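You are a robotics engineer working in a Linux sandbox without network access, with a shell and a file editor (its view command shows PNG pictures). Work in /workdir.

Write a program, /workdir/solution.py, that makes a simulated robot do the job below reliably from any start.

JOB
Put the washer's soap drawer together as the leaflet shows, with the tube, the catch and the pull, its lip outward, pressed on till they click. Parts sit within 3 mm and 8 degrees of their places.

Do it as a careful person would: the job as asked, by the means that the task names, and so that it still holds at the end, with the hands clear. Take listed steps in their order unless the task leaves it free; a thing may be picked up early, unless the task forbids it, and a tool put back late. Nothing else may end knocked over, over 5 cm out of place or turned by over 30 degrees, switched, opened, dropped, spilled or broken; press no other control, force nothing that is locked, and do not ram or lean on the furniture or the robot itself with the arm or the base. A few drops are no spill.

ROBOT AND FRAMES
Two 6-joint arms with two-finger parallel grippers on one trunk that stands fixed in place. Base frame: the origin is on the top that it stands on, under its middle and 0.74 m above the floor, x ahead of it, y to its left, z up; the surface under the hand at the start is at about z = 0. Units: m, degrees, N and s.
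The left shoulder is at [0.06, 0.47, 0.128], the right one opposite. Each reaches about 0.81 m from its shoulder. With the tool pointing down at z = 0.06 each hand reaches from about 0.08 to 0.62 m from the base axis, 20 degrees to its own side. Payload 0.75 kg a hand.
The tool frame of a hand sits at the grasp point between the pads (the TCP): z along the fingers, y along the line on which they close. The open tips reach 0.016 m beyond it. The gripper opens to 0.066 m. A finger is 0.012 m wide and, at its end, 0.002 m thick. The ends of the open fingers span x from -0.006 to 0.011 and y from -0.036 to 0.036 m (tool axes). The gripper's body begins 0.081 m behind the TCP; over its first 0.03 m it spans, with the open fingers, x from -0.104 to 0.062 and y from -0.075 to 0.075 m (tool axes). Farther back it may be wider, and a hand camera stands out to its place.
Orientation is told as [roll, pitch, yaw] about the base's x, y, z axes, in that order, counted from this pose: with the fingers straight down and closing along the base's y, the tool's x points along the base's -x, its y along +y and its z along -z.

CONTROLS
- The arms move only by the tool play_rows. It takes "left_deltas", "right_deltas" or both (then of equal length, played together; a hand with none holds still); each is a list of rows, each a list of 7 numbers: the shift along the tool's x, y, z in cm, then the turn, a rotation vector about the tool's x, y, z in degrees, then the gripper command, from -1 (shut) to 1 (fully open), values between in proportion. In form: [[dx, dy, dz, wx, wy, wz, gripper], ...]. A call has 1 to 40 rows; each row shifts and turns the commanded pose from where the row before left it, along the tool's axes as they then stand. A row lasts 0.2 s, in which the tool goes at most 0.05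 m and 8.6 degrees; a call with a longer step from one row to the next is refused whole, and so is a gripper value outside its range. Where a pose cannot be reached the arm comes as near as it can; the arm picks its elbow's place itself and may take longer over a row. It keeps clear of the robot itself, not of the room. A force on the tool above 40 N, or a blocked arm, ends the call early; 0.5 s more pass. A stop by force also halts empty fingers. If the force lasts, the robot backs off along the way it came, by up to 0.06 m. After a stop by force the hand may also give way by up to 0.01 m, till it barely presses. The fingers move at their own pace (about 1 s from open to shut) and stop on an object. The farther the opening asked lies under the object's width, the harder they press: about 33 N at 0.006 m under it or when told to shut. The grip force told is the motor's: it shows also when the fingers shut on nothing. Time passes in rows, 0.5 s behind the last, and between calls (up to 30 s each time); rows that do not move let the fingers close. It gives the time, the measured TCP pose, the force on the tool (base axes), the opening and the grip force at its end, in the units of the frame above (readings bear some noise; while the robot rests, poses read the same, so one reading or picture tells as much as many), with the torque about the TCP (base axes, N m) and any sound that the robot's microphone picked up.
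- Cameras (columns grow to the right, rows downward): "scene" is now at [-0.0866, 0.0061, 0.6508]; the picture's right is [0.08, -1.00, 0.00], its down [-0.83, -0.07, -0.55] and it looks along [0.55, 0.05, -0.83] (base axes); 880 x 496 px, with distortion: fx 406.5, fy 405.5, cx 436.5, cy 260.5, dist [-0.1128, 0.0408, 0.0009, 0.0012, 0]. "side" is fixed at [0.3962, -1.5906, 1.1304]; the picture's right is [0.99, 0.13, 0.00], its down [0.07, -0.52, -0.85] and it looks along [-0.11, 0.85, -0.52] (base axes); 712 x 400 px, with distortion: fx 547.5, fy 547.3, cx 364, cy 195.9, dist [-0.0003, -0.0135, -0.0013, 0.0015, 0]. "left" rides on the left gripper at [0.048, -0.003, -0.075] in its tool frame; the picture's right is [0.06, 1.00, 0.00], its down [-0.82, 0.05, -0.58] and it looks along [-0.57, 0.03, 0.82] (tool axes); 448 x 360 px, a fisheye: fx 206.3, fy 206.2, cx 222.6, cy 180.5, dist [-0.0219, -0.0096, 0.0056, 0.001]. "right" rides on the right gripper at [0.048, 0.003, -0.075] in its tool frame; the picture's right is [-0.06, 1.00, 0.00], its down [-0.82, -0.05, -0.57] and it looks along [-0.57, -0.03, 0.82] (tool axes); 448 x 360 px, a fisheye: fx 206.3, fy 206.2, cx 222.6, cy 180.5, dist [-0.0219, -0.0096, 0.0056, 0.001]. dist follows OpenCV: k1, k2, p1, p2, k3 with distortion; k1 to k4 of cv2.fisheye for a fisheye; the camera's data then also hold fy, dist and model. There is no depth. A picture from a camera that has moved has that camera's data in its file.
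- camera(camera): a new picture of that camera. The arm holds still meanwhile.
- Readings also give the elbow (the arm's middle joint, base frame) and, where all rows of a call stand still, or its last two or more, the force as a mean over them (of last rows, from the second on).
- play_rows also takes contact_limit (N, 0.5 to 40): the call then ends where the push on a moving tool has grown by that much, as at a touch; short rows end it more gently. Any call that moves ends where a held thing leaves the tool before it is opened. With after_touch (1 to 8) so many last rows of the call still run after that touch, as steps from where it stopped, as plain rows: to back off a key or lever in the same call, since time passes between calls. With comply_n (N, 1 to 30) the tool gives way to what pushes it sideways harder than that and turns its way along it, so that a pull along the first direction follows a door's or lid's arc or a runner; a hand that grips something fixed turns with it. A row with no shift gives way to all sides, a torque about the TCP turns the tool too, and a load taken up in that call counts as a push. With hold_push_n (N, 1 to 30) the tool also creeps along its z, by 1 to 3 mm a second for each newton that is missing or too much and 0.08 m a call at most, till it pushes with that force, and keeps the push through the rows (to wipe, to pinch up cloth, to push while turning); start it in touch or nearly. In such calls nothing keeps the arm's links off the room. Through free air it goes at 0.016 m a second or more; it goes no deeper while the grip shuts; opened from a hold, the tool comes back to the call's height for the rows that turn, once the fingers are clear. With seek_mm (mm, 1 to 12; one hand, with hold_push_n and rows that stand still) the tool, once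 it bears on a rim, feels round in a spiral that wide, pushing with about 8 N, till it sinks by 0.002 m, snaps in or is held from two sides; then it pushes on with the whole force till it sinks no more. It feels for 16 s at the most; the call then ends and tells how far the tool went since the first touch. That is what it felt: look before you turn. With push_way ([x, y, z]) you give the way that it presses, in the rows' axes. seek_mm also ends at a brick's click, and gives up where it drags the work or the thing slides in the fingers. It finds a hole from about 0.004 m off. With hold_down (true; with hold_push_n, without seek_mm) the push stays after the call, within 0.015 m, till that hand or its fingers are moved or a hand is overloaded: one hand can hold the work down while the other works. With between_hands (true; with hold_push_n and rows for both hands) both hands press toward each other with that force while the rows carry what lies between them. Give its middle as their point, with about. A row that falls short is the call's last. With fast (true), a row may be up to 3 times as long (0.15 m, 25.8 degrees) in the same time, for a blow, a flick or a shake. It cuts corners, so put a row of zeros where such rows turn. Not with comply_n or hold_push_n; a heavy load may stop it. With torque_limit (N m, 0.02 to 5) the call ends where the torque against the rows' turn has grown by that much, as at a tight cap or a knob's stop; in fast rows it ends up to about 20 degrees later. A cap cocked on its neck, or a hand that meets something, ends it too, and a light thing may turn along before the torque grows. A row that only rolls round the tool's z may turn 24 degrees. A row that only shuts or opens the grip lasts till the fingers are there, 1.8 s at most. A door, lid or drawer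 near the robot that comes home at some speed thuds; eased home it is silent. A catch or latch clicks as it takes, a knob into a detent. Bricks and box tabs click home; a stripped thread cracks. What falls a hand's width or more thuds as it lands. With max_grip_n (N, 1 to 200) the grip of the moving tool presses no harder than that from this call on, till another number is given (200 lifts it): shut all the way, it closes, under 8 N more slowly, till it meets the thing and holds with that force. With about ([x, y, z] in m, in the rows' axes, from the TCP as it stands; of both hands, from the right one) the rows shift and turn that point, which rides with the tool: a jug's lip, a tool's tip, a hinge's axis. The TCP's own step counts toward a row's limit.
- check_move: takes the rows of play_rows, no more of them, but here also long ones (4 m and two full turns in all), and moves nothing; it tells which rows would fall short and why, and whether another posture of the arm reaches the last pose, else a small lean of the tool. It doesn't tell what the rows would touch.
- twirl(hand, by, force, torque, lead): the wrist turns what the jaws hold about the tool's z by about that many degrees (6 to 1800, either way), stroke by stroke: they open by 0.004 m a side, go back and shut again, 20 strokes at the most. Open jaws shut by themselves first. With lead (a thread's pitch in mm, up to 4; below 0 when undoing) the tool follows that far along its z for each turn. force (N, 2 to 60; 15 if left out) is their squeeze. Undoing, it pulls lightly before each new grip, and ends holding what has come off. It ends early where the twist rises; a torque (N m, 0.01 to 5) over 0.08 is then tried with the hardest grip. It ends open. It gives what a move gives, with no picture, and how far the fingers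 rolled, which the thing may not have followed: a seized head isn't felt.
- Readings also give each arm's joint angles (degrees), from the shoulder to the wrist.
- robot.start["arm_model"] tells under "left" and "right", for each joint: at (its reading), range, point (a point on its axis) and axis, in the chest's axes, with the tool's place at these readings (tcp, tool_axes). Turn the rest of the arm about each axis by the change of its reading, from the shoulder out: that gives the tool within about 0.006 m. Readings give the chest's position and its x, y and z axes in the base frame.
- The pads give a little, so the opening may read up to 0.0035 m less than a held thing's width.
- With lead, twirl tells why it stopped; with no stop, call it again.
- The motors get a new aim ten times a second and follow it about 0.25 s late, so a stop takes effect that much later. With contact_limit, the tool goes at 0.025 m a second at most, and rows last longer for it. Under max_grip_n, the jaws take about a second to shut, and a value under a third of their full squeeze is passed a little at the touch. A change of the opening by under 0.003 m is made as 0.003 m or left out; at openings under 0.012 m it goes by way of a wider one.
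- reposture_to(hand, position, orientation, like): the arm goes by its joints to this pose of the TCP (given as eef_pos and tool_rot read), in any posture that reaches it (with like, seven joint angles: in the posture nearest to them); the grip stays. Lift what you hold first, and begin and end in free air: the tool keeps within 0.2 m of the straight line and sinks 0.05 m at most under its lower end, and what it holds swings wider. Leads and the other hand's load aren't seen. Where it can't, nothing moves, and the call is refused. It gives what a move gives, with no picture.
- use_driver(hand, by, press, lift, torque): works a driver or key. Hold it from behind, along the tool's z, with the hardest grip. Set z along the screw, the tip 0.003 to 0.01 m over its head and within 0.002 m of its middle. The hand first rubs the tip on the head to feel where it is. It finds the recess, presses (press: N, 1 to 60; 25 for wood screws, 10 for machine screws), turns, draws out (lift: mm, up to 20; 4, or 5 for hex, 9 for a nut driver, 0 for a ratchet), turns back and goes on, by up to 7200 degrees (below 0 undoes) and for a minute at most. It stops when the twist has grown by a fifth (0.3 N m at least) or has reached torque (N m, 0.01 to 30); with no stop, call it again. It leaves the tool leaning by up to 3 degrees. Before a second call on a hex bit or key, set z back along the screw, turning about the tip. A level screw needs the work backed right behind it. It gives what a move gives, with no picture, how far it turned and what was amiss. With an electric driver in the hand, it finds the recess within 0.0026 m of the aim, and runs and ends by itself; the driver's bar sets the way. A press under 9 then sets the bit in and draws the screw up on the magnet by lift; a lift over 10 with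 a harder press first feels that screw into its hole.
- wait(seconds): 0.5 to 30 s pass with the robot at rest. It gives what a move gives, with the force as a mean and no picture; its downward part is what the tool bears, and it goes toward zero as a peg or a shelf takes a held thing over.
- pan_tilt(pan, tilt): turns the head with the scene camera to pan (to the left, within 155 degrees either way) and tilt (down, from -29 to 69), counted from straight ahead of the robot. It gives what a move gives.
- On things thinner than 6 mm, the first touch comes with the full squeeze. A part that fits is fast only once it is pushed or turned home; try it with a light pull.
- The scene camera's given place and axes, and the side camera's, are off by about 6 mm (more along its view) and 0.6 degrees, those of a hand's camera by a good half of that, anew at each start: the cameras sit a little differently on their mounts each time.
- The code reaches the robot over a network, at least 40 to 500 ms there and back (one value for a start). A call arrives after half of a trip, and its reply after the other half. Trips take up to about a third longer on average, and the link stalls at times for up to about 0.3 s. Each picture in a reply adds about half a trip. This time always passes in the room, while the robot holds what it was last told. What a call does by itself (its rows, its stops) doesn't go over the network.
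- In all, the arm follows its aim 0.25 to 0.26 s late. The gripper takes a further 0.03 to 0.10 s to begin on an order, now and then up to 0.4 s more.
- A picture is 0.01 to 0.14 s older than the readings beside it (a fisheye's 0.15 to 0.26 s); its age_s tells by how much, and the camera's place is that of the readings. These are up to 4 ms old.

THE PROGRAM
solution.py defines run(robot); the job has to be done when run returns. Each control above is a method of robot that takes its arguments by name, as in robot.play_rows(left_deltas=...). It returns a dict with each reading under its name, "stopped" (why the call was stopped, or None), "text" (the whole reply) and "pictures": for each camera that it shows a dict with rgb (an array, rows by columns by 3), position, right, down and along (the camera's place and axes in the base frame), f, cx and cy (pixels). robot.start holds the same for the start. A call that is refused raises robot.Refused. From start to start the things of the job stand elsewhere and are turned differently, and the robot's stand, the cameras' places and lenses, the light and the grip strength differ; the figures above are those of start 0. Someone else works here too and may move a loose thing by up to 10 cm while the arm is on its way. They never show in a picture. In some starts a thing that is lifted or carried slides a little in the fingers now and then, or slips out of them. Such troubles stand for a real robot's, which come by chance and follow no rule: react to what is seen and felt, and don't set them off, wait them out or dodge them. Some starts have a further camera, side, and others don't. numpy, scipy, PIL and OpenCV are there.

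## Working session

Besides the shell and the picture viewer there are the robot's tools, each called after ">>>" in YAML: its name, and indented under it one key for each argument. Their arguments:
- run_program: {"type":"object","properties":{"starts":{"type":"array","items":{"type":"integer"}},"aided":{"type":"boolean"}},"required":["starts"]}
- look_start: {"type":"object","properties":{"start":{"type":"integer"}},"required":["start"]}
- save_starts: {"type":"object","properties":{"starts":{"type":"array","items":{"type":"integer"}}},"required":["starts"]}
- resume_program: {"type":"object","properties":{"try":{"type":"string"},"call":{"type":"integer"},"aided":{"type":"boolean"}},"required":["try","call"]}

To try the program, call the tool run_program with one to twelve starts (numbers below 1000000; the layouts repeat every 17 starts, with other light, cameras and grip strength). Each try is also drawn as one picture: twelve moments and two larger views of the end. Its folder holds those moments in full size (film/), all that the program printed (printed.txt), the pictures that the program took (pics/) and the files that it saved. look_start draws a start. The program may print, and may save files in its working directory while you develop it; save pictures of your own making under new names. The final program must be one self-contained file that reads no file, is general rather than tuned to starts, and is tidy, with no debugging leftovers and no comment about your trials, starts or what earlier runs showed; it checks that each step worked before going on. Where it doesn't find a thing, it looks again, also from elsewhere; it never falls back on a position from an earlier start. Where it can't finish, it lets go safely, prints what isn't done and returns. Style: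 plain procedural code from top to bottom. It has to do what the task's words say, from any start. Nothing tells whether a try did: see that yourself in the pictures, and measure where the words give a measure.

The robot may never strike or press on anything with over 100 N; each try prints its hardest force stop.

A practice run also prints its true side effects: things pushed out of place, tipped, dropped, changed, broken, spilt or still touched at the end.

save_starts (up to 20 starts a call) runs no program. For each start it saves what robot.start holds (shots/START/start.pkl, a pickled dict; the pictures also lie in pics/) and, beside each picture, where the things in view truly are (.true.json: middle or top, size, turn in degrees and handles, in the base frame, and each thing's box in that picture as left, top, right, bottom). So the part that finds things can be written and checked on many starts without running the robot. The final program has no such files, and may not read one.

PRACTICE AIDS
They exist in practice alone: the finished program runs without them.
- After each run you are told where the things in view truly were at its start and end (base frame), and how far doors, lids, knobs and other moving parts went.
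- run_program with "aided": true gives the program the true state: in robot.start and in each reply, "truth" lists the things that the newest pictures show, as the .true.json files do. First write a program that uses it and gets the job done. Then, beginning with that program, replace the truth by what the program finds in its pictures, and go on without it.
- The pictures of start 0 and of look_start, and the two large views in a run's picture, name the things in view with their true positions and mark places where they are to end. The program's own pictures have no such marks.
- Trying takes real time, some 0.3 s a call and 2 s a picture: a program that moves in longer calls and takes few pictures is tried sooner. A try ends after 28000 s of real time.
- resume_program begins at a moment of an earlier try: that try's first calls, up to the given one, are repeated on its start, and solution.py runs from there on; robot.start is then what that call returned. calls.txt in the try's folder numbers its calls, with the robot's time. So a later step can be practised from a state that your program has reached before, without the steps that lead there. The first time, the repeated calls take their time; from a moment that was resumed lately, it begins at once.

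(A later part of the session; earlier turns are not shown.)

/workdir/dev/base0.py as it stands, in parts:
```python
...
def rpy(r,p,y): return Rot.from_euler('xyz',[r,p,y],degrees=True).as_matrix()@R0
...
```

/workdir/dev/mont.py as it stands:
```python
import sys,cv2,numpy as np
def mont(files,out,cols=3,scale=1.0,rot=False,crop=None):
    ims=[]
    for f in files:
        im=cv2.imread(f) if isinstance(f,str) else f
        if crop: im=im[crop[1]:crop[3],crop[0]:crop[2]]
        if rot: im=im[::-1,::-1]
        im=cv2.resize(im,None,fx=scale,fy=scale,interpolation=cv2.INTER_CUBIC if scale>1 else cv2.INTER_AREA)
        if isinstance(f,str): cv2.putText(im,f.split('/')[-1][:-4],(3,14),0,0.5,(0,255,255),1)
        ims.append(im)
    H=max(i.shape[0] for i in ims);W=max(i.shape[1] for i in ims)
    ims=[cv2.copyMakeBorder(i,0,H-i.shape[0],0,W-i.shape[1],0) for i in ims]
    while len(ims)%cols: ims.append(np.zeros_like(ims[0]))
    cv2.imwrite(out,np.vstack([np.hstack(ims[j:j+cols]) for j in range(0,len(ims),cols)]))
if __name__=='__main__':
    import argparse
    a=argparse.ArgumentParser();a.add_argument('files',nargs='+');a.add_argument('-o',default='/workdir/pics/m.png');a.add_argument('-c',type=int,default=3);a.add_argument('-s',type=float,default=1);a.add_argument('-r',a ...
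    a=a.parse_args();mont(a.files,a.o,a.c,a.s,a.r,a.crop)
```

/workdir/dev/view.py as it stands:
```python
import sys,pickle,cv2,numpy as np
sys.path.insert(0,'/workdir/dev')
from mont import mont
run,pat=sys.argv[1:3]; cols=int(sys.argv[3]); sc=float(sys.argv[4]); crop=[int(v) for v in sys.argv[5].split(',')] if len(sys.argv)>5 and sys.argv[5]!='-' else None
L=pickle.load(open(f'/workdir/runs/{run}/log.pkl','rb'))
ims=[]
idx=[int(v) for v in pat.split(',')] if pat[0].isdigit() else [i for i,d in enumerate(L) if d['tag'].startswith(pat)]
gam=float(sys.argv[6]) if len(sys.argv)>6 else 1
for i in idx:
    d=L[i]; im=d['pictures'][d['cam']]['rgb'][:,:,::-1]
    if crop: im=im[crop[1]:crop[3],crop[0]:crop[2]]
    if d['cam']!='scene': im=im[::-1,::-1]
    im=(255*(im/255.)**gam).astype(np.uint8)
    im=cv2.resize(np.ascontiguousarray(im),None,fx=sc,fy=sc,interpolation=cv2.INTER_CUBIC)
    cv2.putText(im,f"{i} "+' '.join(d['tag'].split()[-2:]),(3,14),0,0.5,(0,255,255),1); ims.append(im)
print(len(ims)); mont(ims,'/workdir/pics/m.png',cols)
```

View /workdir/pics/m.png

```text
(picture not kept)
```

```bash
cd /workdir; python3 dev/view.py 004_start10 "drawer front" 4 1.3 50,0,398,260
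```

```text
11
```

View /workdir/pics/m.png

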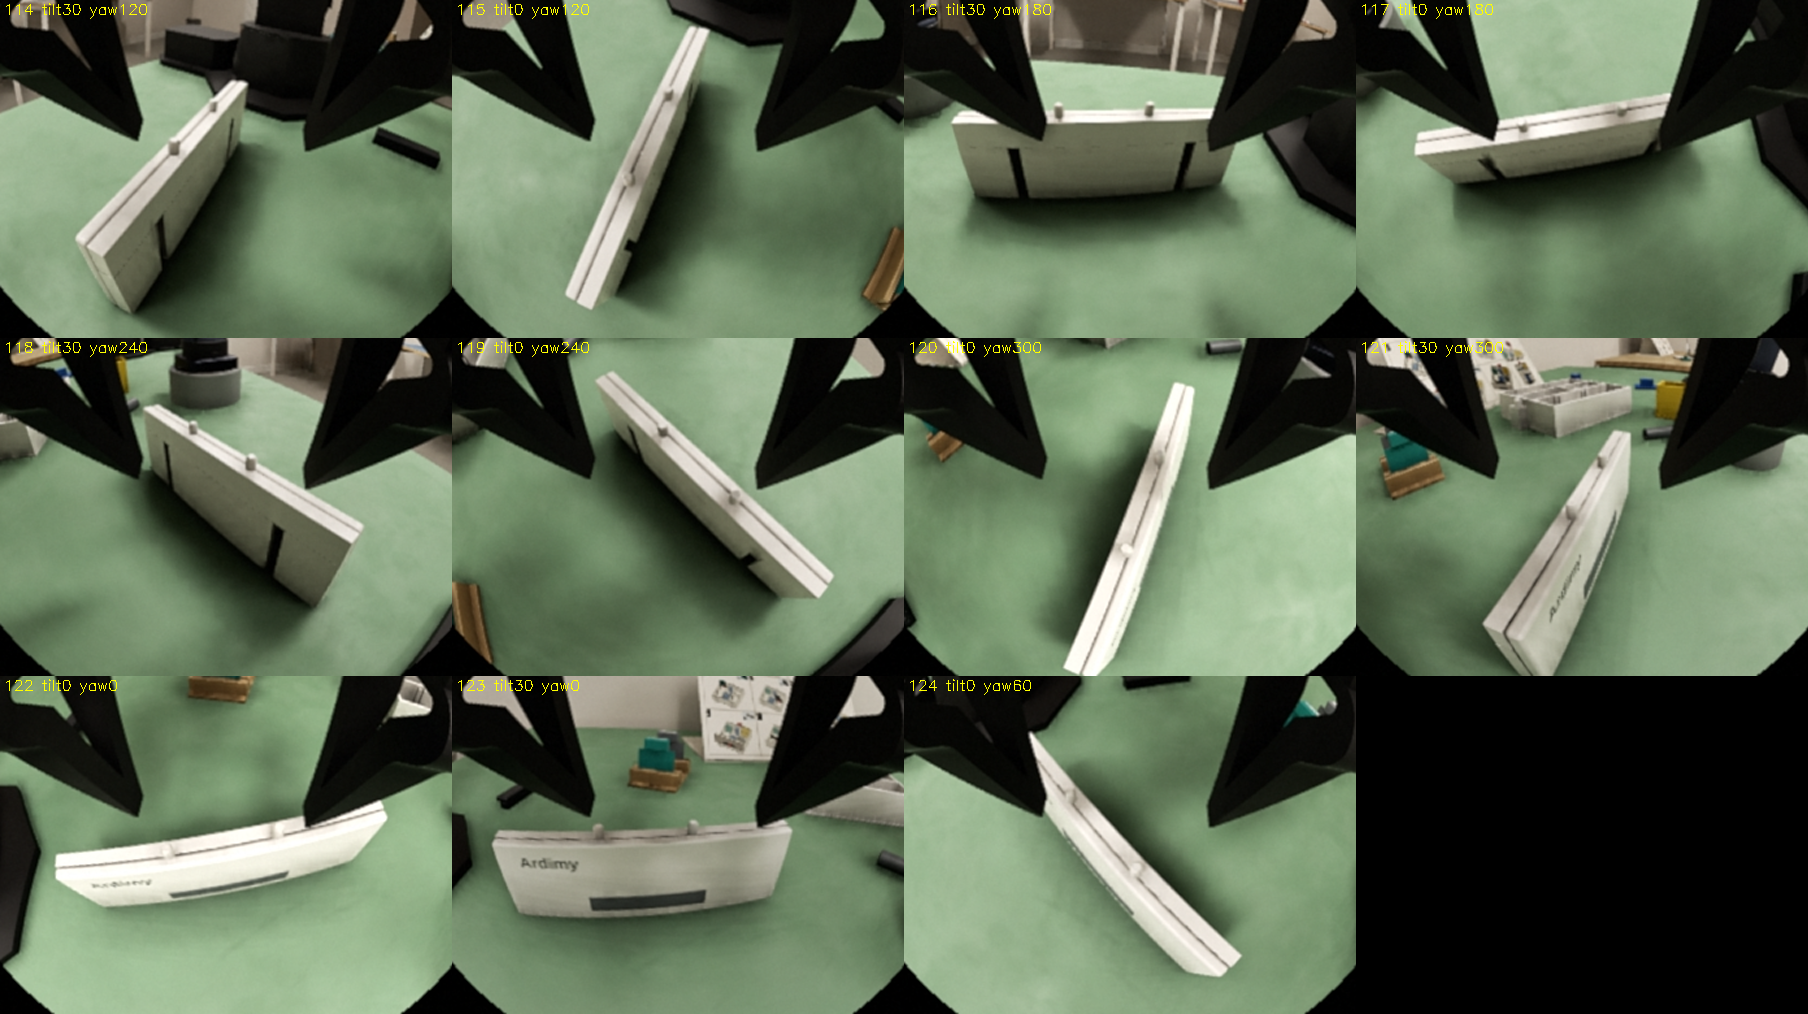

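```bash
cd /workdir; python3 dev/view.py 004_start10 125,126,127,128,129,131,133,135,136,137 4 2.2 125,30,325,210 0.55
```

```text
10
```

View /workdir/pics/m.png

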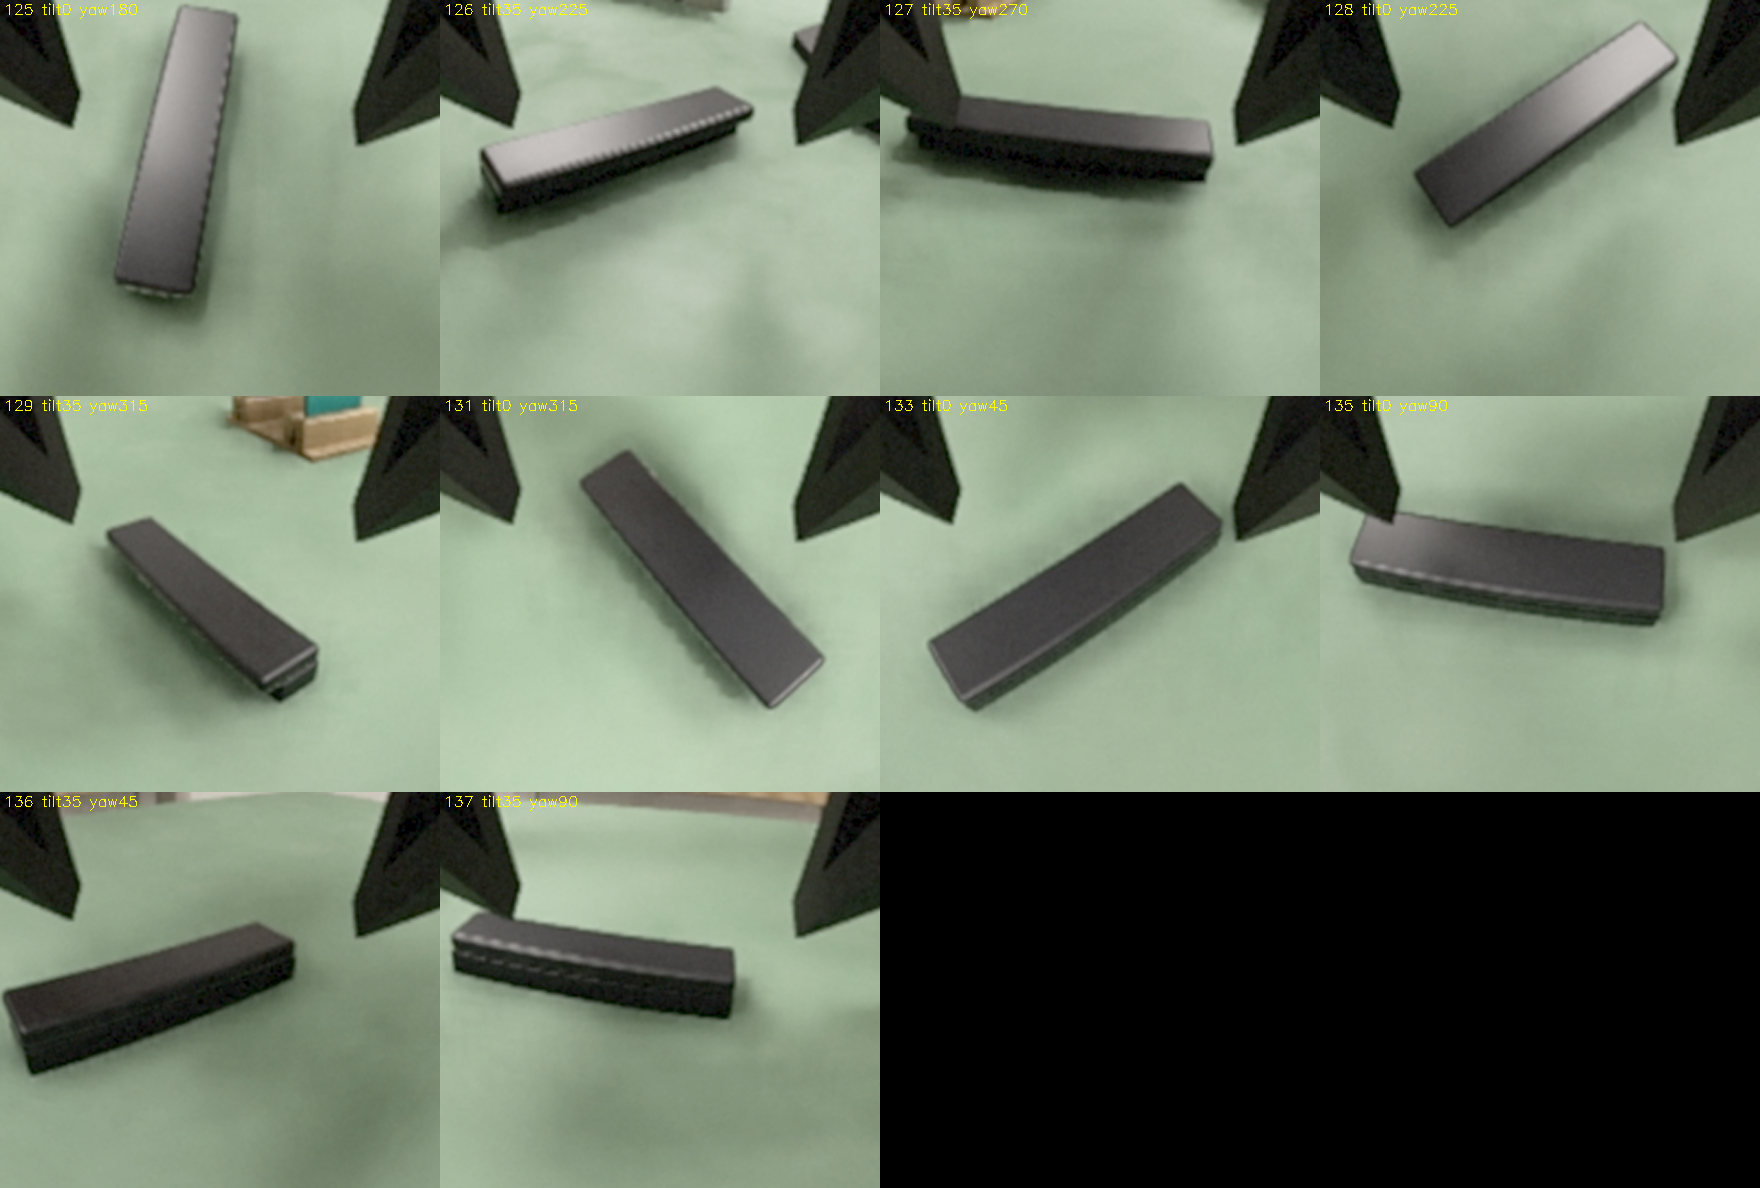

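```bash
cd /workdir; python3 dev/view.py 004_start10 102,103,104,105,106,108,110,112 4 2.2 125,30,325,210 0.7; cp pics/m.png pics/a.png;  python3 dev/view.py 004_start8 37,39,41,43,45,47,65,66,75,76,77,79,81,85,86,88 6 2.2 155,50,290,200 0.6
```

```text
8
16
```

View /workdir/pics/a.png

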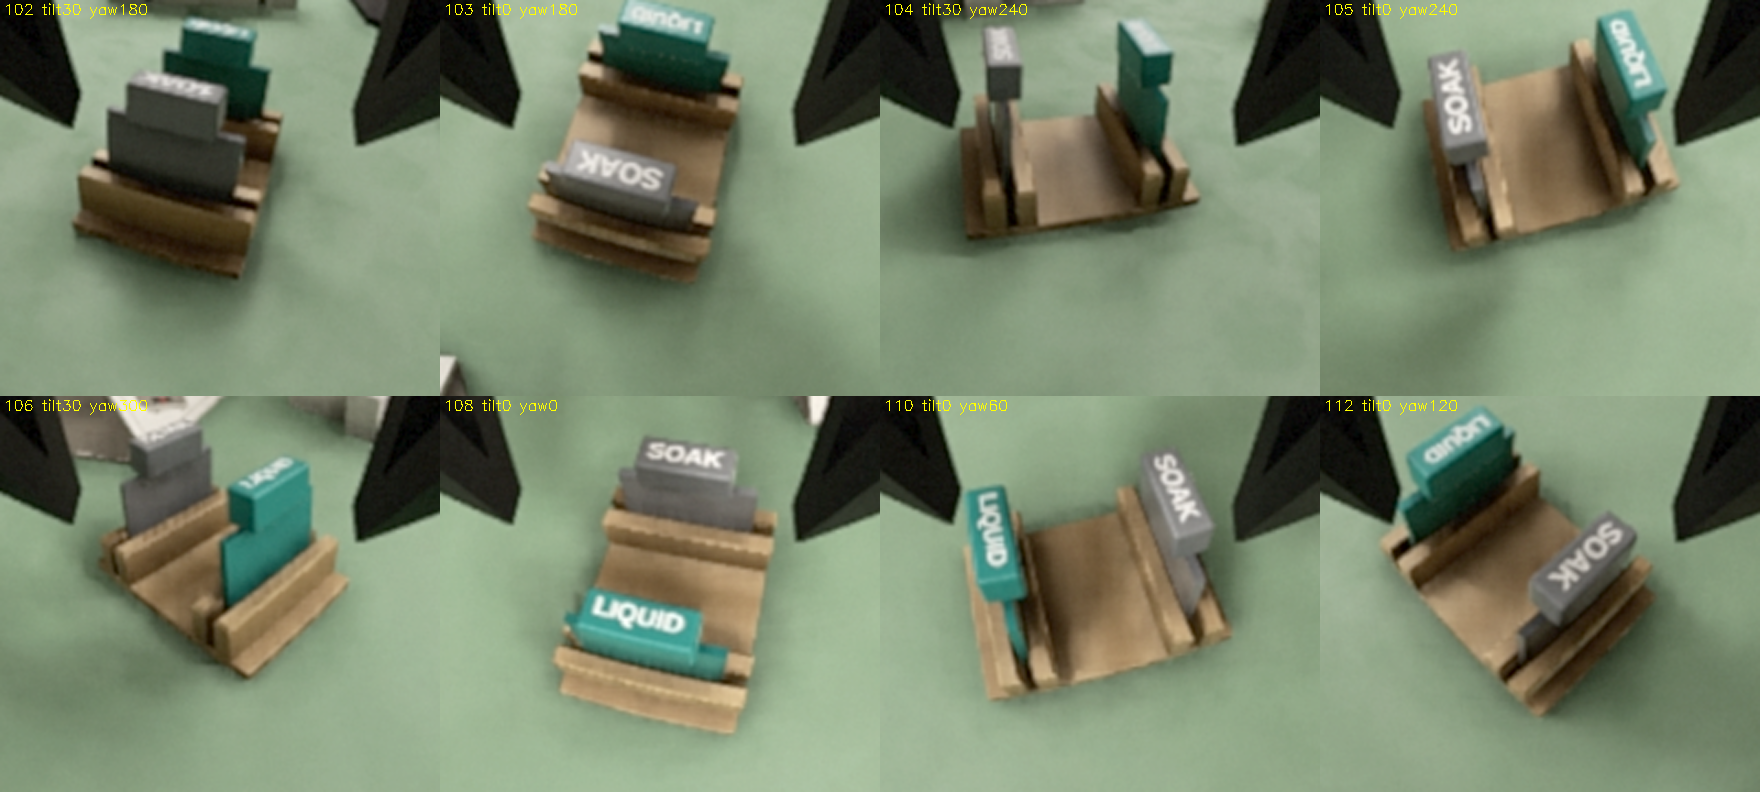

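View /workdir/pics/m.png

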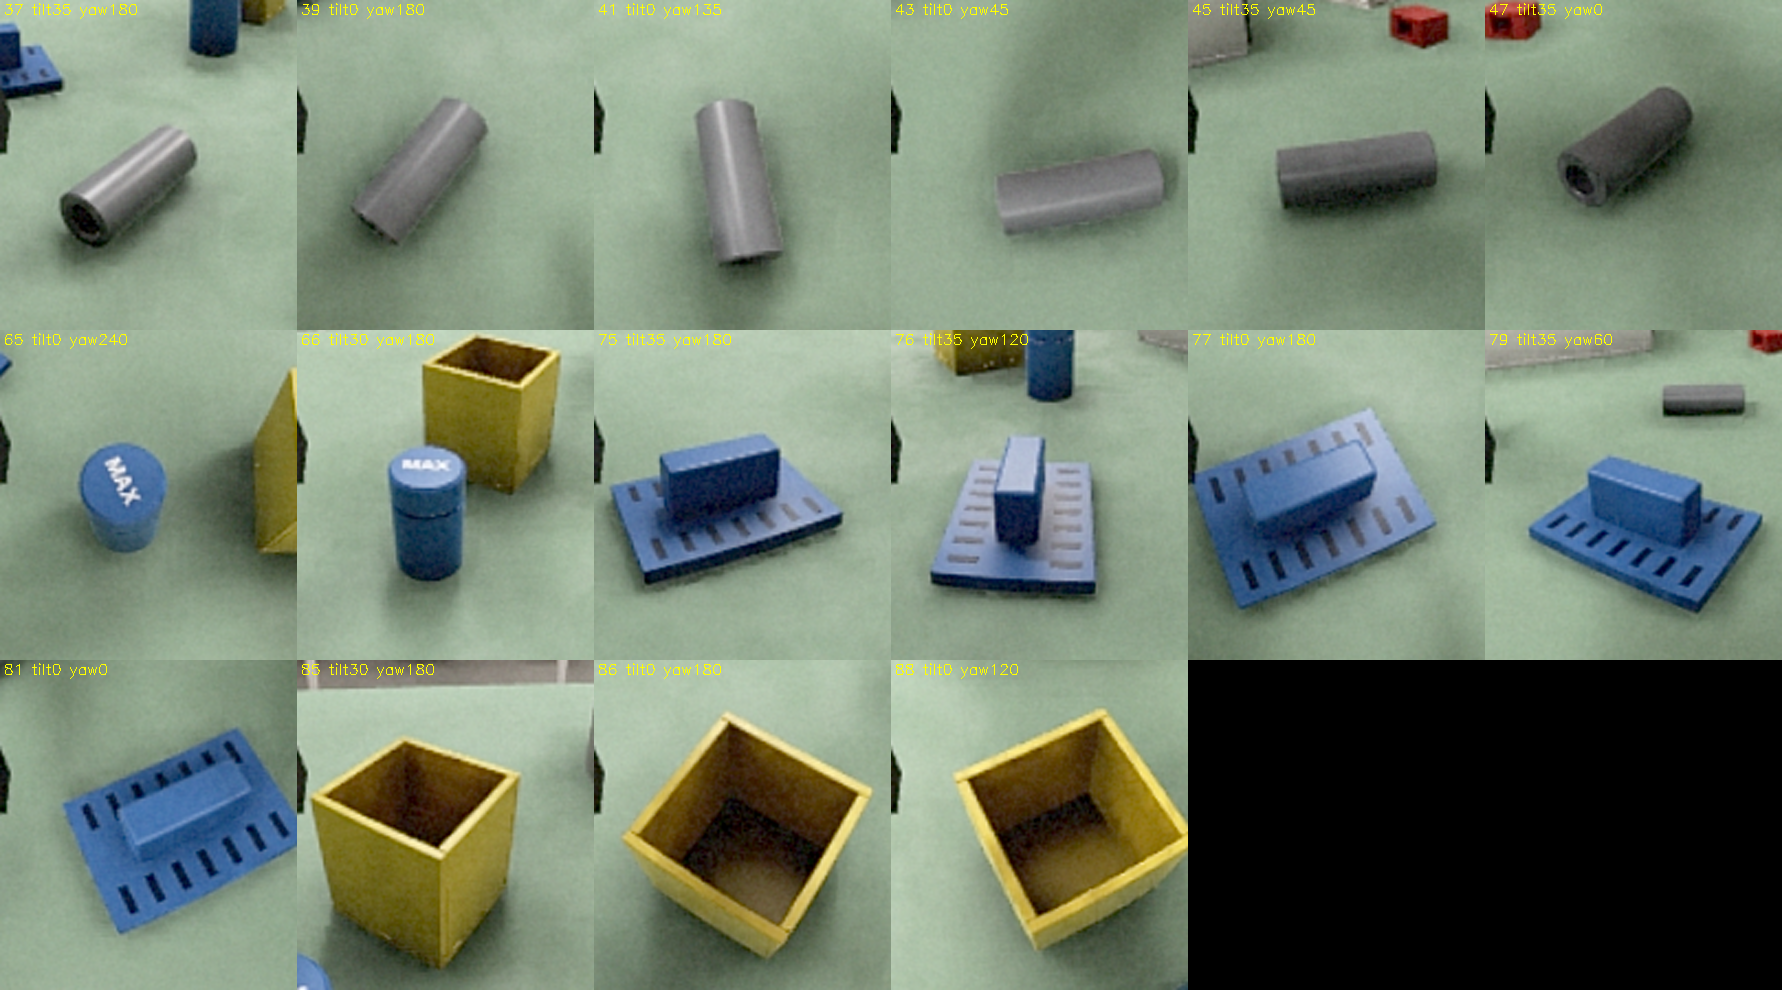

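```bash
cd /workdir; cat > dev/t.py <<'EOF'
exec(open('dev/base0.py').read()); exec(open('dev/kin0.py').read())
import cv2
np.set_printoptions(precision=4,suppress=True,linewidth=200)
for i in range(0,17,2):
    st=pickle.load(open(f'shots/{i}/start.pkl','rb'))
    for h in ('right',):
        c=st['pictures'][h]; R=rpy(*st[h+'_tool_rot']); p=np.array(st[h+'_eef_pos'])
        C=np.stack([c['right'],c['down'],c['along']],1)
        print(i,h,R.T@(c['position']-p),Rot.from_matrix(R.T@C).as_euler('xyz',degrees=True).round(2),c['f'],c['fy'],c['cx'],c['cy'],c['dist'],st[h+'_gripper_width'])
st=pickle.load(open('shots/13/start.pkl','rb')); c=st['pictures']['scene']
def proj(c,P):
    C=np.stack([c['right'],c['down'],c['along']],1); X=(P-c['position'])@C
    K=np.array([[c['f'],0,c['cx']],[0,c['fy'],c['cy']],[0,0,1]])
    if c['model']=='fisheye': return cv2.fisheye.projectPoints(X.reshape(-1,1,3),np.zeros(3),np.zeros(3),K,np.array(c['dist']))[0].reshape(-1,2)
    return cv2.projectPoints(X,np.zeros(3),np.zeros(3),K,np.array(c['dist']))[0].reshape(-1,2)
out=[]
L=pickle.load(open('runs/004_start8/log.pkl','rb'))
for c,ctr,yaw in [(c,[0.261,0.001,0],-91),(L[8]['pictures']['right'],[0.259,-0.006,0],67)]:
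    g=np.arange(-440,440)/4000; X,Y=np.meshgrid(g,-g)
    P=np.stack([X,Y,0*X+0.044],-1).reshape(-1,3)@Rot.from_euler('z',yaw,degrees=True).as_matrix().T+ctr
    uv=proj(c,P).reshape(880,880,2).astype(np.float32)
    out.append(cv2.remap(c['rgb'][:,:,::-1],uv[...,0],uv[...,1],cv2.INTER_CUBIC))
cv2.imwrite('pics/m.png',np.hstack(out))
EOF
python3 dev/t.py
```

```text
0 right [ 0.0479  0.0028 -0.0743] [-35.1    0.02  93.4 ] 206.3 206.2 222.6 180.5 [-0.0219 -0.0096  0.0056  0.001 ] 0.0661
2 right [ 0.0481  0.0033 -0.074 ] [-35.15   0.02  93.39] 206.3 206.2 222.6 180.5 [-0.0219 -0.0096  0.0056  0.001 ] 0.066
4 right [ 0.0483  0.0028 -0.0738] [-35.08  -0.02  93.49] 206.3 206.2 222.6 180.5 [-0.0219 -0.0096  0.0056  0.001 ] 0.0659
6 right [ 0.0484  0.0034 -0.0738] [-35.08  -0.02  93.45] 206.3 206.2 222.6 180.5 [-0.0219 -0.0096  0.0056  0.001 ] 0.066
8 right [ 0.0477  0.003  -0.074 ] [-35.16   0.01  93.37] 206.3 206.2 222.6 180.5 [-0.0219 -0.0096  0.0056  0.001 ] 0.0661
10 right [ 0.0478  0.0026 -0.074 ] [-35.03  -0.1   93.42] 206.3 206.2 222.6 180.5 [-0.0219 -0.0096  0.0056  0.001 ] 0.066
12 right [ 0.0478  0.0027 -0.0739] [-35.07  -0.05  93.4 ] 206.3 206.2 222.6 180.5 [-0.0219 -0.0096  0.0056  0.001 ] 0.066
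14 right [ 0.0478  0.0027 -0.0743] [-35.14  -0.02  93.33] 206.3 206.2 222.6 180.5 [-0.0219 -0.0096  0.0056  0.001 ] 0.0661
16 right [ 0.0476  0.0033 -0.074 ] [-35.05  -0.07  93.37] 206.3 206.2 222.6 180.5 [-0.0219 -0.0096  0.0056  0.001 ] 0.0659
```

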